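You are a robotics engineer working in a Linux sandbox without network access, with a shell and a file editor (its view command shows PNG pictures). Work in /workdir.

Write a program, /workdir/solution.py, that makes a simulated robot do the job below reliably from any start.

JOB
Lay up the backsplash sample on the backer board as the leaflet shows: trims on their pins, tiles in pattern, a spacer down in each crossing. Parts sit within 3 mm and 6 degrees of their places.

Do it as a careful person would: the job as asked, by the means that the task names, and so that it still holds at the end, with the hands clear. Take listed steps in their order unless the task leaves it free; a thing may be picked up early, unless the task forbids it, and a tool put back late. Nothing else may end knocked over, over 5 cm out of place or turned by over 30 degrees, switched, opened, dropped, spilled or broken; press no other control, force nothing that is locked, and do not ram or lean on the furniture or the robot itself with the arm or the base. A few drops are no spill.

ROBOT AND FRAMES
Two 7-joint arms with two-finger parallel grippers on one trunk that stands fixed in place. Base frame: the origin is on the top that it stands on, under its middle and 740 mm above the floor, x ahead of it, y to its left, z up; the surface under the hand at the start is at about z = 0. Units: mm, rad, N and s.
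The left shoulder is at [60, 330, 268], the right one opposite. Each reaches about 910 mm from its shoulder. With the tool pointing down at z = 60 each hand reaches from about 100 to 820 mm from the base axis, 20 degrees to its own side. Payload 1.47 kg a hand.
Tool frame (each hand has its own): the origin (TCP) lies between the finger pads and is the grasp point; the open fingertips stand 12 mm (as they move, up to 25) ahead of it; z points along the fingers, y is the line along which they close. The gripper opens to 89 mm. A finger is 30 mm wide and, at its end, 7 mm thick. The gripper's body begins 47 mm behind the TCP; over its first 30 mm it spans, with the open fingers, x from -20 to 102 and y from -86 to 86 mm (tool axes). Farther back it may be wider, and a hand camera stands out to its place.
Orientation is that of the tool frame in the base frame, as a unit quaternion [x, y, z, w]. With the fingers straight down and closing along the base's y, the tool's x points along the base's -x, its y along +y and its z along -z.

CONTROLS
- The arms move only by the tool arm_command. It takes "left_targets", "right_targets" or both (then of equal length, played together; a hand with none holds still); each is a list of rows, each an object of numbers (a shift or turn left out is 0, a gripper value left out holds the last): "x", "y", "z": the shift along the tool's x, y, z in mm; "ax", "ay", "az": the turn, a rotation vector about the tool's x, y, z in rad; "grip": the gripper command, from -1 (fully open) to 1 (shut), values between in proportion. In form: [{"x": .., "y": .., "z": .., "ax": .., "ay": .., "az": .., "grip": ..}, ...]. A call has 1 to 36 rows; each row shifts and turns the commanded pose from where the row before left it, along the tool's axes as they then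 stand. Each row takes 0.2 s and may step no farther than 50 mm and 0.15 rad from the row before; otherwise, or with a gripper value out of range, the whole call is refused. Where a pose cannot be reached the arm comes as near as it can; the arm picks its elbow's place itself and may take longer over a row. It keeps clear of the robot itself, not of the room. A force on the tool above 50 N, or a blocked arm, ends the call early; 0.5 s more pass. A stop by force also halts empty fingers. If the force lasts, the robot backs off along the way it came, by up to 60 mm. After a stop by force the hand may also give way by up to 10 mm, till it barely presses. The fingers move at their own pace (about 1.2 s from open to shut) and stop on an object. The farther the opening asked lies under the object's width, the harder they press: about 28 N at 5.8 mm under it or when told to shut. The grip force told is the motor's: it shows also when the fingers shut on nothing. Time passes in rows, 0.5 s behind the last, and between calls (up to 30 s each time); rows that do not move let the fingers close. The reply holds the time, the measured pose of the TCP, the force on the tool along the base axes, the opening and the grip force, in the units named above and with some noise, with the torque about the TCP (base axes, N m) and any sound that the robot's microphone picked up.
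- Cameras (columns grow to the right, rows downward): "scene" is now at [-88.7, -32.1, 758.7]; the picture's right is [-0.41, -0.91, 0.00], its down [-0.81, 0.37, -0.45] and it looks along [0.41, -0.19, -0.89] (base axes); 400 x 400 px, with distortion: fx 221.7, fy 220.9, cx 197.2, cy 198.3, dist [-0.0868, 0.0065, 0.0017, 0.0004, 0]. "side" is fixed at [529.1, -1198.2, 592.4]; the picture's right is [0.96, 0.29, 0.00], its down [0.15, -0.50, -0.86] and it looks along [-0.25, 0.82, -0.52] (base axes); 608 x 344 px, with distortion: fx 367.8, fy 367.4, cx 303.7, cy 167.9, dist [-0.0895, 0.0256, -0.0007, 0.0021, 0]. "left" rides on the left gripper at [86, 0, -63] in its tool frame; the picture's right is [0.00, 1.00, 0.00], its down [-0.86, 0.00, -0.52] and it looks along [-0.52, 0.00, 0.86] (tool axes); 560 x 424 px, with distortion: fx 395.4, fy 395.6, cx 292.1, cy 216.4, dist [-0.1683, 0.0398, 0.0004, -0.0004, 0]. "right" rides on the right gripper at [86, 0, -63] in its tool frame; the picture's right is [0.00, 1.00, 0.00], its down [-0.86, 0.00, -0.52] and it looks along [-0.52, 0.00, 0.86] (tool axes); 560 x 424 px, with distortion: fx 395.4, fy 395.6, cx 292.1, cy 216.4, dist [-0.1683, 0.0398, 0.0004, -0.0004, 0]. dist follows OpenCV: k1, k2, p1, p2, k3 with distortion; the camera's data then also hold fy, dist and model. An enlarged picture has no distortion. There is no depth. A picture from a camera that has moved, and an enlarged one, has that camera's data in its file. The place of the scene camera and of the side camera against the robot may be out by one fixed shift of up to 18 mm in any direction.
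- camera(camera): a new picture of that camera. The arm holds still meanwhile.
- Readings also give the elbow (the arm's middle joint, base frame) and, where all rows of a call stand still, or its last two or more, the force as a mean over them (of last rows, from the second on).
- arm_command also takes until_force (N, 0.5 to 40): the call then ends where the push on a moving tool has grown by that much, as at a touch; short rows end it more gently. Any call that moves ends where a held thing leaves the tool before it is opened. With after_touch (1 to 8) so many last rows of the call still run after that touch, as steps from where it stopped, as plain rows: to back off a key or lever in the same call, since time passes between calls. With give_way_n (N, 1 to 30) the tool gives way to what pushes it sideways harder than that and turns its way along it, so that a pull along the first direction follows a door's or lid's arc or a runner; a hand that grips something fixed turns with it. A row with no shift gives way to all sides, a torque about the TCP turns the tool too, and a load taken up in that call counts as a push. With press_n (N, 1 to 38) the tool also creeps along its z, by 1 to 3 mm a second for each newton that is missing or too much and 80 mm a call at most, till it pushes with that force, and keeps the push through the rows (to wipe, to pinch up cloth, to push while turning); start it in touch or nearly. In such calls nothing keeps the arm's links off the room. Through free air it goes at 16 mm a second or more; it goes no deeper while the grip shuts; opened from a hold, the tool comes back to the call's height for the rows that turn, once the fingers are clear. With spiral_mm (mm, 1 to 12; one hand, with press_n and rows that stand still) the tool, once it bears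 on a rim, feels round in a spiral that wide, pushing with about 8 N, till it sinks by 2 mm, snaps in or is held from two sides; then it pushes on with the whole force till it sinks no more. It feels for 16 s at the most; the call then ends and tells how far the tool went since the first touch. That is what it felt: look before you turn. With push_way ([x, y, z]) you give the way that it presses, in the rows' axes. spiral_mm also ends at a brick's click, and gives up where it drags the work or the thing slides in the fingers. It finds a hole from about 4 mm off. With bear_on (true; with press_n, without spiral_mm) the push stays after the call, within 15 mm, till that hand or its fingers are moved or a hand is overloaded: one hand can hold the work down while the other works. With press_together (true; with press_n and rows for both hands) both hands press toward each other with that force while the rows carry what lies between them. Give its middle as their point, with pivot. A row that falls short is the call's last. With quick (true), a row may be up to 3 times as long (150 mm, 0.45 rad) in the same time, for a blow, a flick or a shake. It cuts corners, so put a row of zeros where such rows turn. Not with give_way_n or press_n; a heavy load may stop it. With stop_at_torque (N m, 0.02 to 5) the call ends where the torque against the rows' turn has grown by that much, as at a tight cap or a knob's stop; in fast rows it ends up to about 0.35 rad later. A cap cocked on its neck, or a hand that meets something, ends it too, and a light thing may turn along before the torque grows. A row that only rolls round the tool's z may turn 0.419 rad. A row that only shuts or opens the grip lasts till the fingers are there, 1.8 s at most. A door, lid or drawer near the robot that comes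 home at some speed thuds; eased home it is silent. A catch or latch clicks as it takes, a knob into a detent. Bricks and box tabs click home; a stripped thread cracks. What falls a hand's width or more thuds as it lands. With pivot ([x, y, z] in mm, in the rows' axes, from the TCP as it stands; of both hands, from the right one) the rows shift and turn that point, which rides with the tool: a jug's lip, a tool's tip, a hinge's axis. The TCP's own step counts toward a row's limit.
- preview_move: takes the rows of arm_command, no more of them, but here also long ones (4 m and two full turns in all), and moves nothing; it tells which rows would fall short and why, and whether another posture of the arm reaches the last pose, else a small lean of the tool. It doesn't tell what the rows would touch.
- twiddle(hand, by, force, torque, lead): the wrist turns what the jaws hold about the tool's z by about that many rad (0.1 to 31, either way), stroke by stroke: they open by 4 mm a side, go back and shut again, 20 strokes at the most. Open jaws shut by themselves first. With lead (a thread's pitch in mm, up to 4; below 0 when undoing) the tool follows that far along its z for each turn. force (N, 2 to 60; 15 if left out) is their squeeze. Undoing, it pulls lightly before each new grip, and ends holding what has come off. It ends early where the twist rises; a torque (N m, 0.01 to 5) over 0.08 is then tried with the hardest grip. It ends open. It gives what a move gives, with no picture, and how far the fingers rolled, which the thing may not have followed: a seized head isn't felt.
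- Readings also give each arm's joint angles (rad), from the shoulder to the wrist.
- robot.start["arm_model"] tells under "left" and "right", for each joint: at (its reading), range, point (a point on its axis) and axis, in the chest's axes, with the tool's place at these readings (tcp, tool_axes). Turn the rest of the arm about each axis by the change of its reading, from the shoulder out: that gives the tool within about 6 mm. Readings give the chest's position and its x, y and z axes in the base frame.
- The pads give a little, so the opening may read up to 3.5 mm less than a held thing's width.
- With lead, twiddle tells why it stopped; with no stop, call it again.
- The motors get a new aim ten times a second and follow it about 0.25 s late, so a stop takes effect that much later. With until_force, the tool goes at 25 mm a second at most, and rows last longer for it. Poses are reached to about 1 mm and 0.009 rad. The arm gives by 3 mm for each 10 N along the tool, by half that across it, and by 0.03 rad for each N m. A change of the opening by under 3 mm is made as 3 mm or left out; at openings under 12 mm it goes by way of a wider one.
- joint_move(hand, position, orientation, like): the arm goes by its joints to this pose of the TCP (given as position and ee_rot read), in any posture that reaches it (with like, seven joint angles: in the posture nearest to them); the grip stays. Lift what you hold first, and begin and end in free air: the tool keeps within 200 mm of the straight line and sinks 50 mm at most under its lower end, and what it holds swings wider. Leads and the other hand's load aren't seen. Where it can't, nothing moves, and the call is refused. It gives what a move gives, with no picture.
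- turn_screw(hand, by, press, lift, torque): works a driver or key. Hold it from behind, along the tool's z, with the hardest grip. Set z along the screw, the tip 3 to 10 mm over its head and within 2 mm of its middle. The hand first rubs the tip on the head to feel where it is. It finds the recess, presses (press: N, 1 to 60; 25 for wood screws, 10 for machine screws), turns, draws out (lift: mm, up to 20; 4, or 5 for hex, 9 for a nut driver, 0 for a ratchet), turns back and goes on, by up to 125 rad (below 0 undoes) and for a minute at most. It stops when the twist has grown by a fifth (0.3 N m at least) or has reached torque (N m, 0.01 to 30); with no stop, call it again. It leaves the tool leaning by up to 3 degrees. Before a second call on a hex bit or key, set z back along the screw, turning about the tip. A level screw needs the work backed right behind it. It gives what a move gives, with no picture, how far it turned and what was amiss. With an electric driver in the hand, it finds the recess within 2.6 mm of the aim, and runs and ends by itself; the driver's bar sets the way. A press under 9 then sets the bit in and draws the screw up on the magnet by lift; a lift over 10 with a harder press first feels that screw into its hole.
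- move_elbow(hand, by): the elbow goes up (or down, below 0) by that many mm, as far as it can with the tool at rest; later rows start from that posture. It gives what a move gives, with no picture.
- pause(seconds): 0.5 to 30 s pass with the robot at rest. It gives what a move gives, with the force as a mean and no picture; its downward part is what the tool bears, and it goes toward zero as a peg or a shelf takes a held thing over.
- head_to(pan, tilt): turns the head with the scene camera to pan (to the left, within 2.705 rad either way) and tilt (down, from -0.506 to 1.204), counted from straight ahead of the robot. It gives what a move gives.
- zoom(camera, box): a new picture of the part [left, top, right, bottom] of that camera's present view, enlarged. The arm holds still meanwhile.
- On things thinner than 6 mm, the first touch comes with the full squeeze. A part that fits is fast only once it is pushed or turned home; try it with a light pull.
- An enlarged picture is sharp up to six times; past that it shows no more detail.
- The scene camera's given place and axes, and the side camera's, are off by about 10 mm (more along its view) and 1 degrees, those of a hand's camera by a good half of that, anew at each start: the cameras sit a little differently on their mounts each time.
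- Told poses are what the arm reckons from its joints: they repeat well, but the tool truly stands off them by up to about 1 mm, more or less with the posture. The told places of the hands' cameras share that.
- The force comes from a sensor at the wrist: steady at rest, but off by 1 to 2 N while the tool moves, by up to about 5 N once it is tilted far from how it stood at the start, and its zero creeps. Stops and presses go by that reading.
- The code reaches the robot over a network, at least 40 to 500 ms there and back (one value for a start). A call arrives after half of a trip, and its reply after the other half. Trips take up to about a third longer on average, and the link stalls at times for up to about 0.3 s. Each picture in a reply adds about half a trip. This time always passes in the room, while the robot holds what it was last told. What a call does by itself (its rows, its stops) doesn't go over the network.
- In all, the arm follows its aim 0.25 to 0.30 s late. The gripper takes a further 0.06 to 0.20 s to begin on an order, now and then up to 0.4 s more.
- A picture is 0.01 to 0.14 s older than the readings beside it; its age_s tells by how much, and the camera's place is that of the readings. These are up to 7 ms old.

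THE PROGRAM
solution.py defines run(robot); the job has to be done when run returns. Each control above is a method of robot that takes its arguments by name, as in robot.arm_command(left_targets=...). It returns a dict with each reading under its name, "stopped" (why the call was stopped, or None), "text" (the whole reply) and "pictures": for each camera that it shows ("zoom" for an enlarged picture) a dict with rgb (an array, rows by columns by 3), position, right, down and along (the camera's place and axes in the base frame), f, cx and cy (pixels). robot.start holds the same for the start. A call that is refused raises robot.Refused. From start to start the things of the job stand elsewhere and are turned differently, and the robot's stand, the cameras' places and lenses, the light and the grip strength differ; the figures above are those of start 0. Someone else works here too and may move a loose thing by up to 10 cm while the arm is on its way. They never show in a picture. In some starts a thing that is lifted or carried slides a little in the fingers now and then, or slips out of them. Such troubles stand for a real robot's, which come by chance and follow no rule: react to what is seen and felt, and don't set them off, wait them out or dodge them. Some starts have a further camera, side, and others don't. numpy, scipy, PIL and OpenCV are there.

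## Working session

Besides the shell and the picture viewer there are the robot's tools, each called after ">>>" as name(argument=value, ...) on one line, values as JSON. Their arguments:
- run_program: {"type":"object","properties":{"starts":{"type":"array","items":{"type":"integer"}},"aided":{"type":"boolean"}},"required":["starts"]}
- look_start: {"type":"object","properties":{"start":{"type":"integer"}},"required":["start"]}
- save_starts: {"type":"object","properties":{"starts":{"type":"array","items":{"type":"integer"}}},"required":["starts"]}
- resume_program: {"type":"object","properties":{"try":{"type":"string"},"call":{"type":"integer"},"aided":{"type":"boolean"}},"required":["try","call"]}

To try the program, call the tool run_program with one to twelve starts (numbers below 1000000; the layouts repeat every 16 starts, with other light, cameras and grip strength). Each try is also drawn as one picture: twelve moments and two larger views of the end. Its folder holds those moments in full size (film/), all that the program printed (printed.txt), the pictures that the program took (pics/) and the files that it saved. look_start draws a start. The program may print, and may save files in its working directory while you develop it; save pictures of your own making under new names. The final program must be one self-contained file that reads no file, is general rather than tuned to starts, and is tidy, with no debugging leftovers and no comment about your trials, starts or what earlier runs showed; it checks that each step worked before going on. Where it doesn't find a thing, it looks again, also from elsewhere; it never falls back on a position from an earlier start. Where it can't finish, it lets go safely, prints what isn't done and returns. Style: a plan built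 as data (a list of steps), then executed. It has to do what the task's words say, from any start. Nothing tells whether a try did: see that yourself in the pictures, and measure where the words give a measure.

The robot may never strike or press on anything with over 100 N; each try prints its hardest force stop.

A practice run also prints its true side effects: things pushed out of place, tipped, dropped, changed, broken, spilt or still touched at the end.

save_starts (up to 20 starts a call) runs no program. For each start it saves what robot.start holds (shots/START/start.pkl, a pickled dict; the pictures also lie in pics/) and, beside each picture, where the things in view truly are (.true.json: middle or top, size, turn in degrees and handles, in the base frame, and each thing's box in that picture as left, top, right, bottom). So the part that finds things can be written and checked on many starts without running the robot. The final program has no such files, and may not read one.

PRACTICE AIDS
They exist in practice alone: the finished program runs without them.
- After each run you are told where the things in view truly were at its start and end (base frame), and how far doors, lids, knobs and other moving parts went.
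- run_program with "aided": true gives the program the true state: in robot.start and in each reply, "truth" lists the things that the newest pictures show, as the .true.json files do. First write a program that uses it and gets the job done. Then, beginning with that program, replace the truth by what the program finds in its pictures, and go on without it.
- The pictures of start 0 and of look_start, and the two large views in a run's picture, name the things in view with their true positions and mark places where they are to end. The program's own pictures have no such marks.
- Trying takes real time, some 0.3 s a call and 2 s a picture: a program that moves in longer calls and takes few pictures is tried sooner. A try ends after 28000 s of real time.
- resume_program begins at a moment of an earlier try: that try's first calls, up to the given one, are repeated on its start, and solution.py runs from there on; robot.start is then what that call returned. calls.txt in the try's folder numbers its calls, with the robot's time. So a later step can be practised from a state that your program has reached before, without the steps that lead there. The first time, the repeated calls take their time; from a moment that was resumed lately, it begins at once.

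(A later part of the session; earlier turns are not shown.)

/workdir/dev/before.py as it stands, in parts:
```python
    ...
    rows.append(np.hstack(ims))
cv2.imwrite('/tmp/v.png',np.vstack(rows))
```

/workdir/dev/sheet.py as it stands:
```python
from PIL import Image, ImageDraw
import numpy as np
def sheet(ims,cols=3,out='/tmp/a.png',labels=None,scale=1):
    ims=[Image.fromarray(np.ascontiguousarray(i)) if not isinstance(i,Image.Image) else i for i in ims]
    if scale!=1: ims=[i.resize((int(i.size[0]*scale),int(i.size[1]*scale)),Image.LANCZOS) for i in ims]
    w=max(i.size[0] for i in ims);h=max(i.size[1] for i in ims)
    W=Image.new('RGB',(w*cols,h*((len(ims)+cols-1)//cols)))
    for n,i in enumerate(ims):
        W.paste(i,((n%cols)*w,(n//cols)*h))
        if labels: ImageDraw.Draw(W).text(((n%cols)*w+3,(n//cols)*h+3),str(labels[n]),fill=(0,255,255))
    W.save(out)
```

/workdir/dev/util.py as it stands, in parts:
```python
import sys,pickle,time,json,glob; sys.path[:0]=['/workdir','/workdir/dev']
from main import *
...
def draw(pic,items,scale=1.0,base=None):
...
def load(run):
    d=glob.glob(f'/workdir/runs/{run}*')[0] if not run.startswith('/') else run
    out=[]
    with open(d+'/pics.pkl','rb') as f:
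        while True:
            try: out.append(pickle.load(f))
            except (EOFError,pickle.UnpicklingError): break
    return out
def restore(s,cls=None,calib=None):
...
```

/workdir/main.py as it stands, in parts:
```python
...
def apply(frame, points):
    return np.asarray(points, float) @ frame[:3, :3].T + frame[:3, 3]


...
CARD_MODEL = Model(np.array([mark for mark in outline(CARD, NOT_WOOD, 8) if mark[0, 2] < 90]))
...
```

```bash
cd /workdir && export OMP_NUM_THREADS=1; cat > /tmp/lv.py <<'E'
import sys; sys.path.insert(0,'/workdir/dev')
from util import *
S=load('042_start650'); ims=[]
for n in (25,27,28,29,33,36,39,40,42,45,46,47):
    s=[x for x in S if x['n']==n][0]; b,pic=restore(s)
    im=draw(pic,[(apply(b.leaflet,CARD_MODEL.sketch[:,0]),(255,0,255))],0.8)
    cv2.putText(im,f"#{n} t{s['t']:.0f}",(5,20),0,0.6,(255,255,0),2); ims.append(im)
im=np.vstack([np.hstack(ims[k:k+4]) for k in (0,4,8)]); cv2.imwrite('/tmp/v.png',im[...,::-1])
E
python3 /tmp/lv.py; cat runs/042_start650/printed.txt | tail -5
```

```text
354.3 47 cpu 43 setbacks 6
```

View /tmp/v.png

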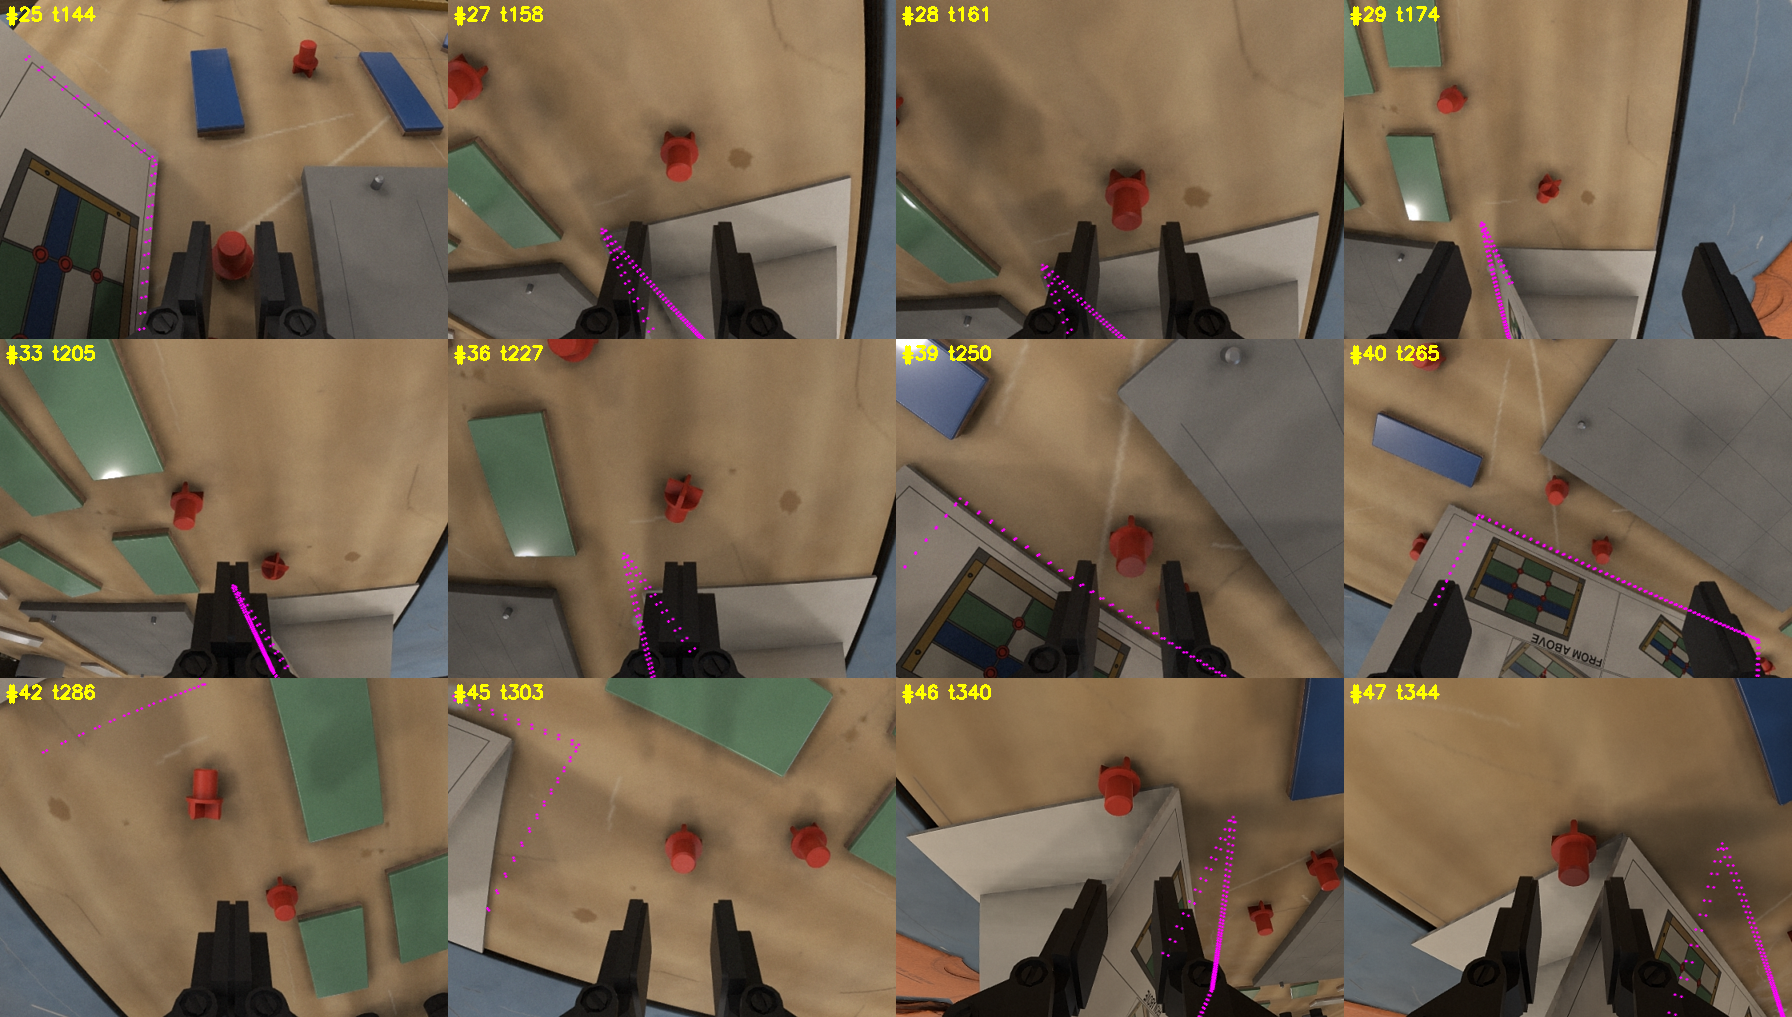

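```bash
cd /workdir && export OMP_NUM_THREADS=1; sed -i 's/for n in (25,27,28,29,33,36,39,40,42,45,46,47)/for n in (29,30,31,32,33,34,35,36,37,38,41,43)/' /tmp/lv.py; python3 /tmp/lv.py; V=1 W=220 dev/L 042_start650 172 240 | grep -av "note \|picture"; python3 dev/clearance.py 25 042_start650 | head -40
```

```text
[ 172.8 c107] . arm_c l 1 (602.1,390.3,100.7 y70.2 tilt-0.0,12.8) w 40.0 F [-0.6, 0.1, -0.5] 
[ 174.5 c108] . arm_c l 5 (621.6,453.8,199.7 y89.8) w 88.5 F [0.1, 0.1, -0.1] 
[ 174.5 c108] enter 238 routes -> left cost -12.0 (622.1,453.6,200.0 y90.0)
[ 174.5 c109] measure ODD #29 fallen spacer (591.6,375.5,0.0 y-117.7)
[ 174.5 c109] move_aside -> False
[ 178.4 c110] . arm_c l 5 (591.6,375.0,114.6 y62.5 tilt-0.1,19.8) w 0.0 F [-0.8, 0.4, -0.3] 
[ 178.4 c111] enter 72 routes -> left cost 2.8 (591.1,374.7,113.5 y62.3 tilt-0.0,20.1) (591.1,374.7,53.5 y62.3 tilt-0.0,20.1) (548.2,361.3,53.5 y62.3 tilt-0.0,20.1)
[ 178.4 c112] measure ODD #30 fallen spacer (591.7,374.8,0.0 y-116.9)
[ 180.3 c113] . arm_c l 1 (590.9,374.0,113.5 y63.0 tilt-0.1,19.9) w 0.0 F [-0.7, 0.1, -0.2] 
[ 180.3 c114] enter 72 routes -> left cost 2.8 (591.3,373.9,113.5 y63.1 tilt-0.0,20.1) (591.3,373.9,53.5 y63.1 tilt-0.0,20.1) (548.3,360.5,53.5 y63.1 tilt-0.0,20.1)
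[ 180.3 c114] drag fallen spacer [ 17.05 -41.65] (591.3,373.9,53.5 y63.1 tilt-0.0,20.1)
[ 181.5 c115] . arm_c l 2 (591.2,373.7,58.3 y62.9 tilt-0.1,19.9) w 0.0 F [-0.7, 0.3, 0.1] 
[ 183.5 c116] . arm_c l 5 (591.9,374.1,47.5 y63.0 tilt-0.1,19.9) w 0.0 F [-0.5, 0.0, 0.9] {'until_force': 3} STOP stopped in row 5 (left hand): the force on the tool changed by as much as was asked; the commanded pose no
[ 183.5 c116] feel_down by 12.0 short 2.0
[ 187.0 c117] . arm_c l 14 (548.6,361.2,38.2 y63.0 tilt-0.1,19.9) w 0.0 F [-0.5, -0.2, 0.0] {'press_n': 4} 
[ 188.2 c118] . arm_c l 2 (548.9,361.3,113.3 y63.0 tilt-0.0,19.7) w 0.0 F [-0.2, -0.2, 0.3] 
[ 188.2 c119] measure ODD #31 fallen spacer (581.5,362.7,0.0 y-101.4)
[ 188.2 c119] SETBACK the fallen spacer is not where it was
[ 188.2 c119] move_aside -> False
[ 191.3 c120] . arm_c l 2 (581.0,361.9,113.5 y78.9 tilt0.4,20.4) w 0.0 F [-0.8, 0.1, -0.2] 
[ 191.3 c121] enter 57 routes -> left cost 2.8 (581.3,361.8,113.5 y78.6 tilt-0.0,20.1) (581.3,361.8,53.5 y78.6 tilt-0.0,20.1) (552.5,509.0,53.5 y78.6 tilt-0.0,20.1)
[ 191.3 c122] measure ODD #32 fallen spacer (581.6,362.7,0.0 y-101.5)
[ 193.1 c123] . arm_c l 1 (581.0,361.9,113.5 y78.8 tilt0.3,20.3) w 0.0 F [-0.6, 0.0, -0.2] 
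[ 193.1 c124] enter 57 routes -> left cost 2.8 (581.4,361.8,113.5 y78.5 tilt0.0,20.1) (581.4,361.8,53.5 y78.5 tilt0.0,20.1) (552.6,509.0,53.5 y78.5 tilt0.0,20.1)
[ 193.1 c124] drag fallen spacer [-144.18 -41.38] (581.4,361.8,53.5 y78.5 tilt0.0,20.1)
[ 194.3 c125] . arm_c l 2 (581.4,361.8,58.0 y78.8 tilt0.4,20.4) w 0.0 F [-0.4, 0.1, 0.3] 
[ 195.8 c126] . arm_c l 5 (581.5,361.9,50.5 y78.8 tilt0.3,20.3) w 0.0 F [-0.8, -0.4, 0.6] {'until_force': 3} STOP stopped in row 4 (left hand): the force on the tool changed by as much as was asked; the commanded pose no
[ 195.8 c126] feel_down by 12.0 short 5.0
[ 203.4 c127] . arm_c l 35 (551.1,508.6,27.9 y78.7 tilt0.2,20.4) w 0.0 F [-0.6, -2.3, 3.7] {'press_n': 4} 
[ 204.7 c128] . arm_c l 3 (549.9,508.3,112.4 y78.8 tilt0.3,20.3) w 0.0 F [-0.4, -0.3, 0.2] 
[ 204.7 c129] SETBACK the fallen spacer is not where it was
[ 207.5 c130] . arm_c l 6 (527.1,528.6,200.2 y120.3) w 88.8 F [-0.6, -0.2, 0.0] 
[ 207.5 c130] enter 248 routes -> left cost -11.9 (526.6,528.3,200.0 y120.0)
[ 207.5 c131] measure ODD #34 fallen spacer (558.5,371.3,0.0 y-110.6)
[ 207.5 c131] move_aside -> False
[ 212.6 c132] . arm_c l 1 (527.5,528.5,200.0 y120.0) w 0.0 F [-0.8, 0.2, 0.1] 
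[ 214.5 c133] . joint l 0 (435.4,489.6,370.2 y120.0) w 0.0 F [-0.7, 0.1, 0.3] dq 0.00 
[ 219.5 c134] . joint l 0 (558.2,371.7,111.1 y-110.6) w 0.0 F [-0.5, 0.1, 0.1] dq 0.03 
[ 219.5 c135] enter 116 routes -> left cost 0.1 (558.7,371.9,111.6 y-110.6) (558.7,371.9,51.6 y-110.6) (507.6,419.8,51.6 y-110.6)
[ 219.5 c136] measure ODD #35 fallen spacer (558.5,370.2,0.0 y-109.4)
[ 222.7 c137] . joint l 0 (458.1,364.2,370.1 y-110.5) w 0.0 F [-0.3, 0.2, -0.2] dq 0.01 
[ 227.3 c138] . joint l 0 (557.9,370.4,111.1 y85.5) w 0.0 F [-0.5, 0.5, 0.3] dq 0.01 
[ 227.3 c139] enter 116 routes -> left cost 0.5 (558.5,370.2,111.6 y85.6) (558.5,370.2,51.6 y85.6) (507.4,418.1,51.6 y85.6)
[ 227.3 c140] measure ODD #36 fallen spacer (558.8,371.4,0.0 y-110.4)
[ 229.4 c141] . arm_c l 2 (558.6,372.9,111.1 y69.4) w 0.0 F [-0.7, -0.3, -0.1] 
[ 229.4 c142] enter 116 routes -> left cost 0.1 (559.0,372.0,111.6 y69.6) (559.0,372.0,51.6 y69.6) (507.9,419.9,51.6 y69.6)
[ 229.4 c142] drag fallen spacer [-43.29 -55.01] (559.0,372.0,51.6 y69.6)
[ 230.6 c143] . arm_c l 2 (558.6,372.5,55.7 y69.5) w 0.0 F [-0.4, -0.1, 0.1] 
[ 232.1 c144] . arm_c l 5 (558.6,372.9,47.8 y69.5) w 0.0 F [-0.4, 0.2, 1.1] {'until_force': 3} STOP stopped in row 4 (left hand): the force on the tool changed by as much as was asked; the commanded pose now lies on the 
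[ 232.1 c144] feel_down by 12.0 short 4.2
[ 236.6 c145] . arm_c l 19 (507.7,420.2,28.9 y69.5) w 0.0 F [-0.6, 0.0, 0.1] {'press_n': 4} 
[ 237.8 c146] . arm_c l 2 (507.6,420.0,111.2 y69.5) w 0.0 F [-0.7, -0.1, 0.1] 
[ 237.8 c147] measure ODD #37 fallen spacer (546.0,374.7,0.0 y-109.5)
[ 237.8 c147] SETBACK the fallen spacer is not where it was
== 042_start650
107 c63 arm_c l 10 (480.6,119.4,36.6 y56.8) F[-0.6, 0.0, 0.0] hand 14 [ 9. 17. 21.  4.] at 1.0 [ -7. -10.  18.] links 167#20  {'until_for
109 c64 arm_c l 1 (480.7,119.3,36.8 y56.8) F[-0.6, -0.4, 0.3] hand 15 [ 86.   0. -68.  23.] at 0.0 [-81.  18. 107.] links 167#20    
110 c65 arm_c l 2 (480.6,120.0,82.0 y59.1) F[-0.5, 0.0, 0.0] hand 15 [ 86.   0. -68.  23.] at 0.0 [-81.  18. 107.] links 167#20    
112 c66 arm_c l 6 (481.5,120.2,42.1 y59.4 tilt0.1,-43.0) F[-0.6, 0.4, 0.1] hand 20 [-9. 11. 22.  4.] at 1.0 [ -8. -17.  20.] links 176#20    
113 c67 arm_c l 1 (481.1,120.1,41.8 y59.2 tilt0.1,-43.0) F[-0.7, 0.4, -0.1] hand 11 [-9. 24. 21.  4.] at 0.0 [-1. -6. 21.] links 182#20    
115 c68 arm_c l 6 (480.6,120.0,82.3 y59.0) F[-0.6, 0.1, -0.1] hand 11 [-9. 24. 21.  4.] at 0.0 [-1. -6. 21.] links 176#20    
131 c80 arm_c l 10 (474.5,105.4,29.2 y-116.8 tilt-0.1,16.1) F[-0.9, 0.0, 0.2] hand 15 [ -9. -17.  21.   4.] at 1.0 [  2. -15.  11.] links 191#20  {'until_for
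132 c81 arm_c l 1 (474.6,105.4,29.3 y-117.0 tilt-0.0,16.2) F[-0.3, 0.1, 0.3] hand 19 [ -9. -11.  22.   4.] at 1.0 [ -1. -20.  11.] links 191#20    
139 c83 arm_c l 11 (464.6,-14.3,54.2 y-94.4 tilt-0.5,-68.0) F[-0.3, -0.2, 0.1] hand 18 [  0. -40. -62.  24.] at 1.0 [74. -4. 76.] links 107#12  {'until_for
142 c84 arm_c l 9 (464.7,-14.0,38.5 y-94.4 tilt-0.4,-67.9) F[-0.3, -0.3, 0.9] hand 10 [  0. -40. -62.  24.] at 1.0 [74. -3. 63.] links 100#12  {'until_for
143 c85 arm_c l 1 (464.7,-14.2,38.5 y-94.5 tilt-0.5,-67.9) F[-0.4, -0.4, 0.2] hand 10 [  0. -40. -62.  24.] at 0.0 [74. -3. 63.] links 100#12    
144 c86 arm_c l 1 (465.0,7.9,47.6 y-94.4 tilt-0.5,-67.8) F[-0.7, -0.3, 0.2] hand 10 [  0. -40. -62.  24.] at 0.0 [74. -3. 63.] links 100#12    
147 c88 arm_c l 9 (465.6,-21.7,99.4 y-91.3) F[-0.5, 0.0, 0.4] hand 12 [  0. -40. -62.  24.] at 0.0 [49. -1. 70.] links 102#12    
161 c99 arm_c l 1 (603.3,390.7,67.5 y70.2 tilt-0.1,12.6) F[-0.2, -0.1, 0.1] hand 25 [-40.   0. -96.  24.] at 1.0 [-260.   84.  167.] links 112#12    
164 c101 arm_c l 10 (602.5,390.4,38.8 y70.2 tilt-0.2,12.7) F[-0.3, 0.0, 0.0] hand 25 [-40.   0. -96.  24.] at 0.0 [-260.   84.  167.] links 104#12  {'until_for
169 c104 arm_c l 6 (602.3,390.6,42.7 y70.2 tilt-0.3,-30.0) F[-1.1, 1.9, 1.6] hand -24 [-40.   0. -96.  24.] at 0.9 [-212.   64.  107.] links 85#12    
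170 c105 arm_c l 1 (602.3,390.7,42.8 y70.0 tilt-0.1,-30.1) F[-0.7, 1.8, 0.8] hand -24 [-40.   0. -96.  24.] at 0.0 [-206.   61.  103.] links 90#12    
172 c106 arm_c l 6 (602.7,389.7,84.3 y70.2 tilt0.2,12.8) F[-0.7, 0.0, -0.1] hand -24 [-40.   0. -96.  24.] at 0.0 [-206.   61.  103.] links 85#12    
182 c115 arm_c l 2 (591.2,373.7,58.3 y62.9 tilt-0.1,19.9) F[-0.7, 0.3, 0.1] hand 24 [-40.   0. -96.  24.] at 1.0 [-258.   79.  164.] links 107#12    
184 c116 arm_c l 5 (591.9,374.1,47.5 y63.0 tilt-0.1,19.9) F[-0.5, 0.0, 0.9] hand 22 [-40.   0. -96.  24.] at 1.0 [-257.   80.  153.] links 103#12  {'until_for
187 c117 arm_c l 14 (548.6,361.2,38.2 y63.0 tilt-0.1,19.9) F[-0.5, -0.2, 0.0] hand 16 [  0.  40. -62.  24.] at 0.0 [-248.   81.   97.] links 119#12  {'press_n':
188 c118 arm_c l 2 (548.9,361.3,113.3 y63.0 tilt-0.0,19.7) F[-0.2, -0.2, 0.3] hand 13 [  0.  40. -62.  24.] at 0.7 [-249.   83.  146.] links 119#12    
191 c120 arm_c l 2 (581.0,361.9,113.5 y78.9 tilt0.4,20.4) F[-0.8, 0.1, -0.2] hand 15 [  0.  40. -62.  24.] at 0.0 [-248.   82.  171.] links 143#12    
193 c123 arm_c l 1 (581.0,361.9,113.5 y78.8 tilt0.3,20.3) F[-0.6, 0.0, -0.2] hand 20 [-9. -4. 21.  4.] at 0.0 [-236.   60.   95.] links 143#12    
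194 c125 arm_c l 2 (581.4,361.8,58.0 y78.8 tilt0.4,20.4) F[-0.4, 0.1, 0.3] hand 13 [-40.   0. -96.  24.] at 1.0 [-243.   70.  164.] links 117#12    
196 c126 arm_c l 5 (581.5,361.9,50.5 y78.8 tilt0.3,20.3) F[-0.8, -0.4, 0.6] hand 13 [-40.   0. -96.  24.] at 0.0 [-243.   70.  164.] links 116#12  {'until_for
220 c134 joint l 0 (558.2,371.7,111.1 y-110.6) F[-0.5, 0.1, 0.1] hand 12 [  0. -40. -62.  24.] at 1.0 [-245.   82.  170.] links 156#12  dq 0.03  
223 c137 joint l 0 (458.1,364.2,370.1 y-110.5) F[-0.3, 0.2, -0.2] hand 12 [  0. -40. -62.  24.] at 0.0 [-245.   82.  170.] links 156#12  dq 0.01  
227 c138 joint l 0 (557.9,370.4,111.1 y85.5) F[-0.5, 0.5, 0.3] hand 16 [  0.  40. -62.  24.] at 0.9 [-243.   81.  192.] links 155#12  dq 0.01  
229 c141 arm_c l 2 (558.6,372.9,111.1 y69.4) F[-0.7, -0.3, -0.1] hand 15 [  0.  40. -62.  24.] at 1.0 [-249.   86.  175.] links 155#12    
231 c143 arm_c l 2 (558.6,372.5,55.7 y69.5) F[-0.4, -0.1, 0.1] hand 6 [   0.   22. -105.   38.] at 1.0 [-250.   66.  158.] links 128#12    
232 c144 arm_c l 5 (558.6,372.9,47.8 y69.5) F[-0.4, 0.2, 1.1] hand 3 [   0.   22. -105.   38.] at 1.0 [-250.   67.  150.] links 123#12  {'until_for
259 c160 arm_c l 6 (465.6,-20.5,42.7 y-135.8 tilt-0.0,-43.0) F[-0.1, -0.1, -0.1] hand -2 [   0.    0. -247.   48.] at 1.0 [ 16.  75. 222.] links 68#12    
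261 c161 arm_c l 1 (465.7,-20.4,42.6 y-135.6 tilt-0.2,-43.0) F[-0.1, 0.0, -0.2] hand -2 [   0.    0. -247.   48.] at 0.0 [ 16.  75. 222.] links 68#12    
263 c162 arm_c l 6 (465.5,-20.5,83.0 y-136.1) F[-0.7, -0.1, 0.1] hand -2 [   0.    0. -247.   48.] at 0.0 [ 16.  75. 222.] links 68#12    
276 c168 joint l 0 (546.5,374.3,111.2 y-109.4) F[-0.3, 0.0, 0.6] hand 18 [  0. -40. -62.  24.] at 1.0 [-248.   74.  172.] links 165#12  dq 0.02  
278 c171 arm_c l 1 (545.3,374.7,111.2 y-109.4) F[-0.8, -0.1, 0.4] hand 18 [  0. -40. -62.  24.] at 0.0 [-248.   74.  172.] links 165#12    
279 c173 arm_c l 2 (545.5,375.2,56.2 y-109.4) F[-0.4, -0.1, 0.2] hand 16 [  0. -40. -62.  24.] at 0.6 [-251.   72.  142.] links 142#12    
281 c174 arm_c l 5 (545.9,375.3,47.6 y-109.4) F[-0.2, 0.1, 0.5] hand 17 [  0. -40. -62.  24.] at 0.0 [-253.   72.  120.] links 138#12  {'until_for
```

View /tmp/v.png

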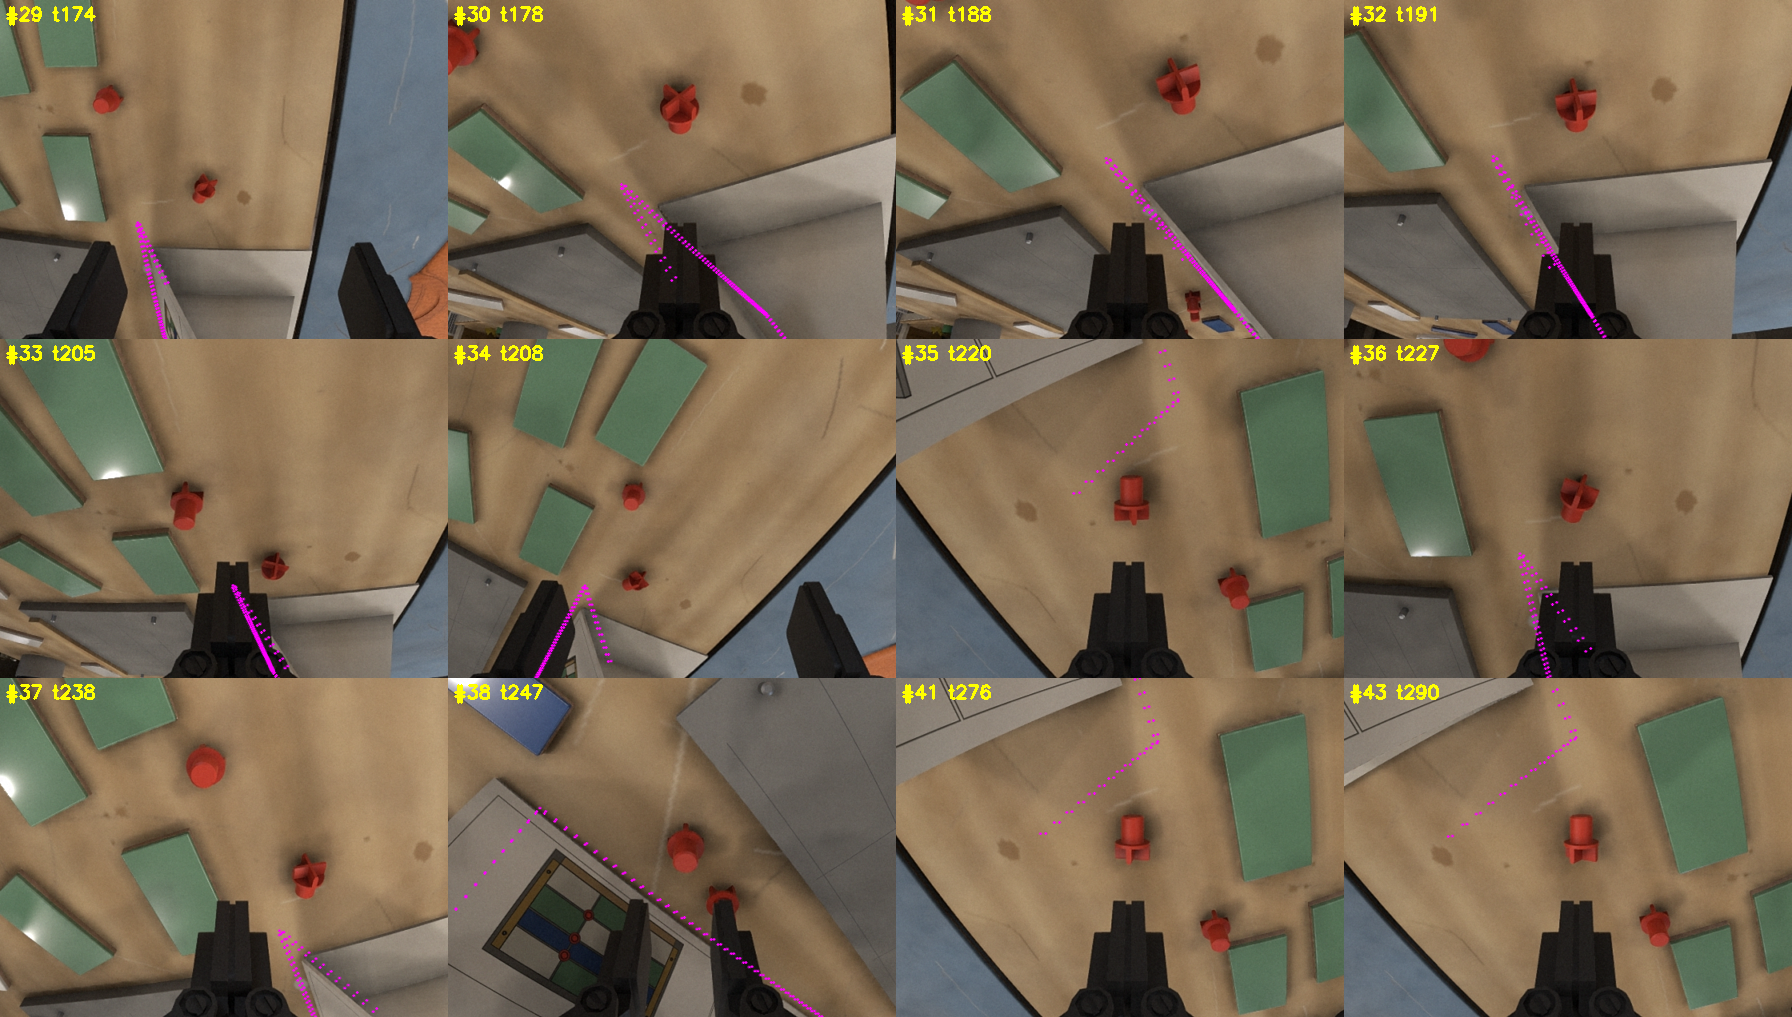

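```bash
cd /workdir && cp -r src /tmp/src_042 && cat dev/ed.py && cat dev/build.py && ls dev && cat dev/fallen.py 2>/dev/null || ls dev/*
```

```text
def sub(f,a,b,n=1):
    import glob
    f=glob.glob(f'/workdir/src/{f}*')[0] if '/' not in f else f
    s=open(f).read(); assert s.count(a)>=1,(f,a); assert n==0 or s.count(a)==1,('many',f,a); open(f,'w').write(s.replace(a,b))
def block(f,start,end,new):
    """replace from the text start up to (not including) the text end"""
    import glob
    f=glob.glob(f'/workdir/src/{f}*')[0] if '/' not in f else f
    s=open(f).read(); i=s.index(start); j=s.index(end,i+1) if end else len(s); open(f,'w').write(s[:i]+new+s[j:])
import glob,sys
src=''.join(open(f).read() for f in sorted(glob.glob('/workdir/src/p*.py')))
open('/workdir/main.py','w').write(src)
if len(sys.argv)>1 and sys.argv[1]=='final': open('/workdir/solution.py','w').write(src)
elif len(sys.argv)>1: open('/workdir/solution.py','w').write(src+''.join(open(f'/workdir/dev/{h}.py').read() for h in sys.argv[1:]))
L
R
S
base.py
before.py
bows.py
build.py
bundle0.py
cam.py
clearance.py
dragtest.py
drops.py
ed.py
edge.py
elbow.py
ends.py
events.py
fallen.py
first.py
hand_eval.py
holds.py
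hook.py
job.py
kin0.py
leaflet_eval.py
leaflet_when.py
links.py
links2.py
locked_eval.py
lost.py
note_eval.py
only_survey.py
place_stats.py
plan_test.py
probe.py
probe2.py
prop_data.py
reg_eval.py
replay.py
sheet.py
shove.py
show.py
sim.py
state.py
survey_eval.py
t1.py
t3.py
t_kin.py
t_start.py
trims.py
util.py
vis_eval.py


def _run(robot):
    job = Job(robot); job.survey(); rng = np.random.default_rng(int(job.board[0, 3] * 100))
    for n in range(4):
        try:
            parts = [p for p in job.loose if p.kind is SPACER]
            route = job.approach([parts[rng.integers(len(parts))]], lambda part: job.carry_routes(part))
            if route is None: continue
            job.pick_up(route); arm = route.arm
            arm.go(route.stops[LIFT]); _log('INJECT knock')
            arm.follow([at_height(arm.aim @ pitched(0.75), 42)])
            arm.set_opening(40); job.held = None
            arm.follow([route.stops[LIFT]]); job.withdraw(arm)
            job.search([SPACER], arm.tool[:3, 3])
            for k in range(3):
                try:
                    fallen = [p for p in job.loose if p.kind.fallen_from] or [job.loose[-1]]
                    if fallen[0].kind is SPACER:
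                        job.approach(fallen, lambda part: job.carry_routes(part)); break
                    if job.move_aside(fallen):
                        job.note(job.active.picture()); _log('RIGHTED?', job.loose[-1].kind.name)
                    else: job.drag_clear(fallen, 25)
                except Setback:
                    job.empty_hand(); job.search([SPACER], arm.tool[:3, 3])
        except Setback:
            job.empty_hand()
    job.stand_clear()
```

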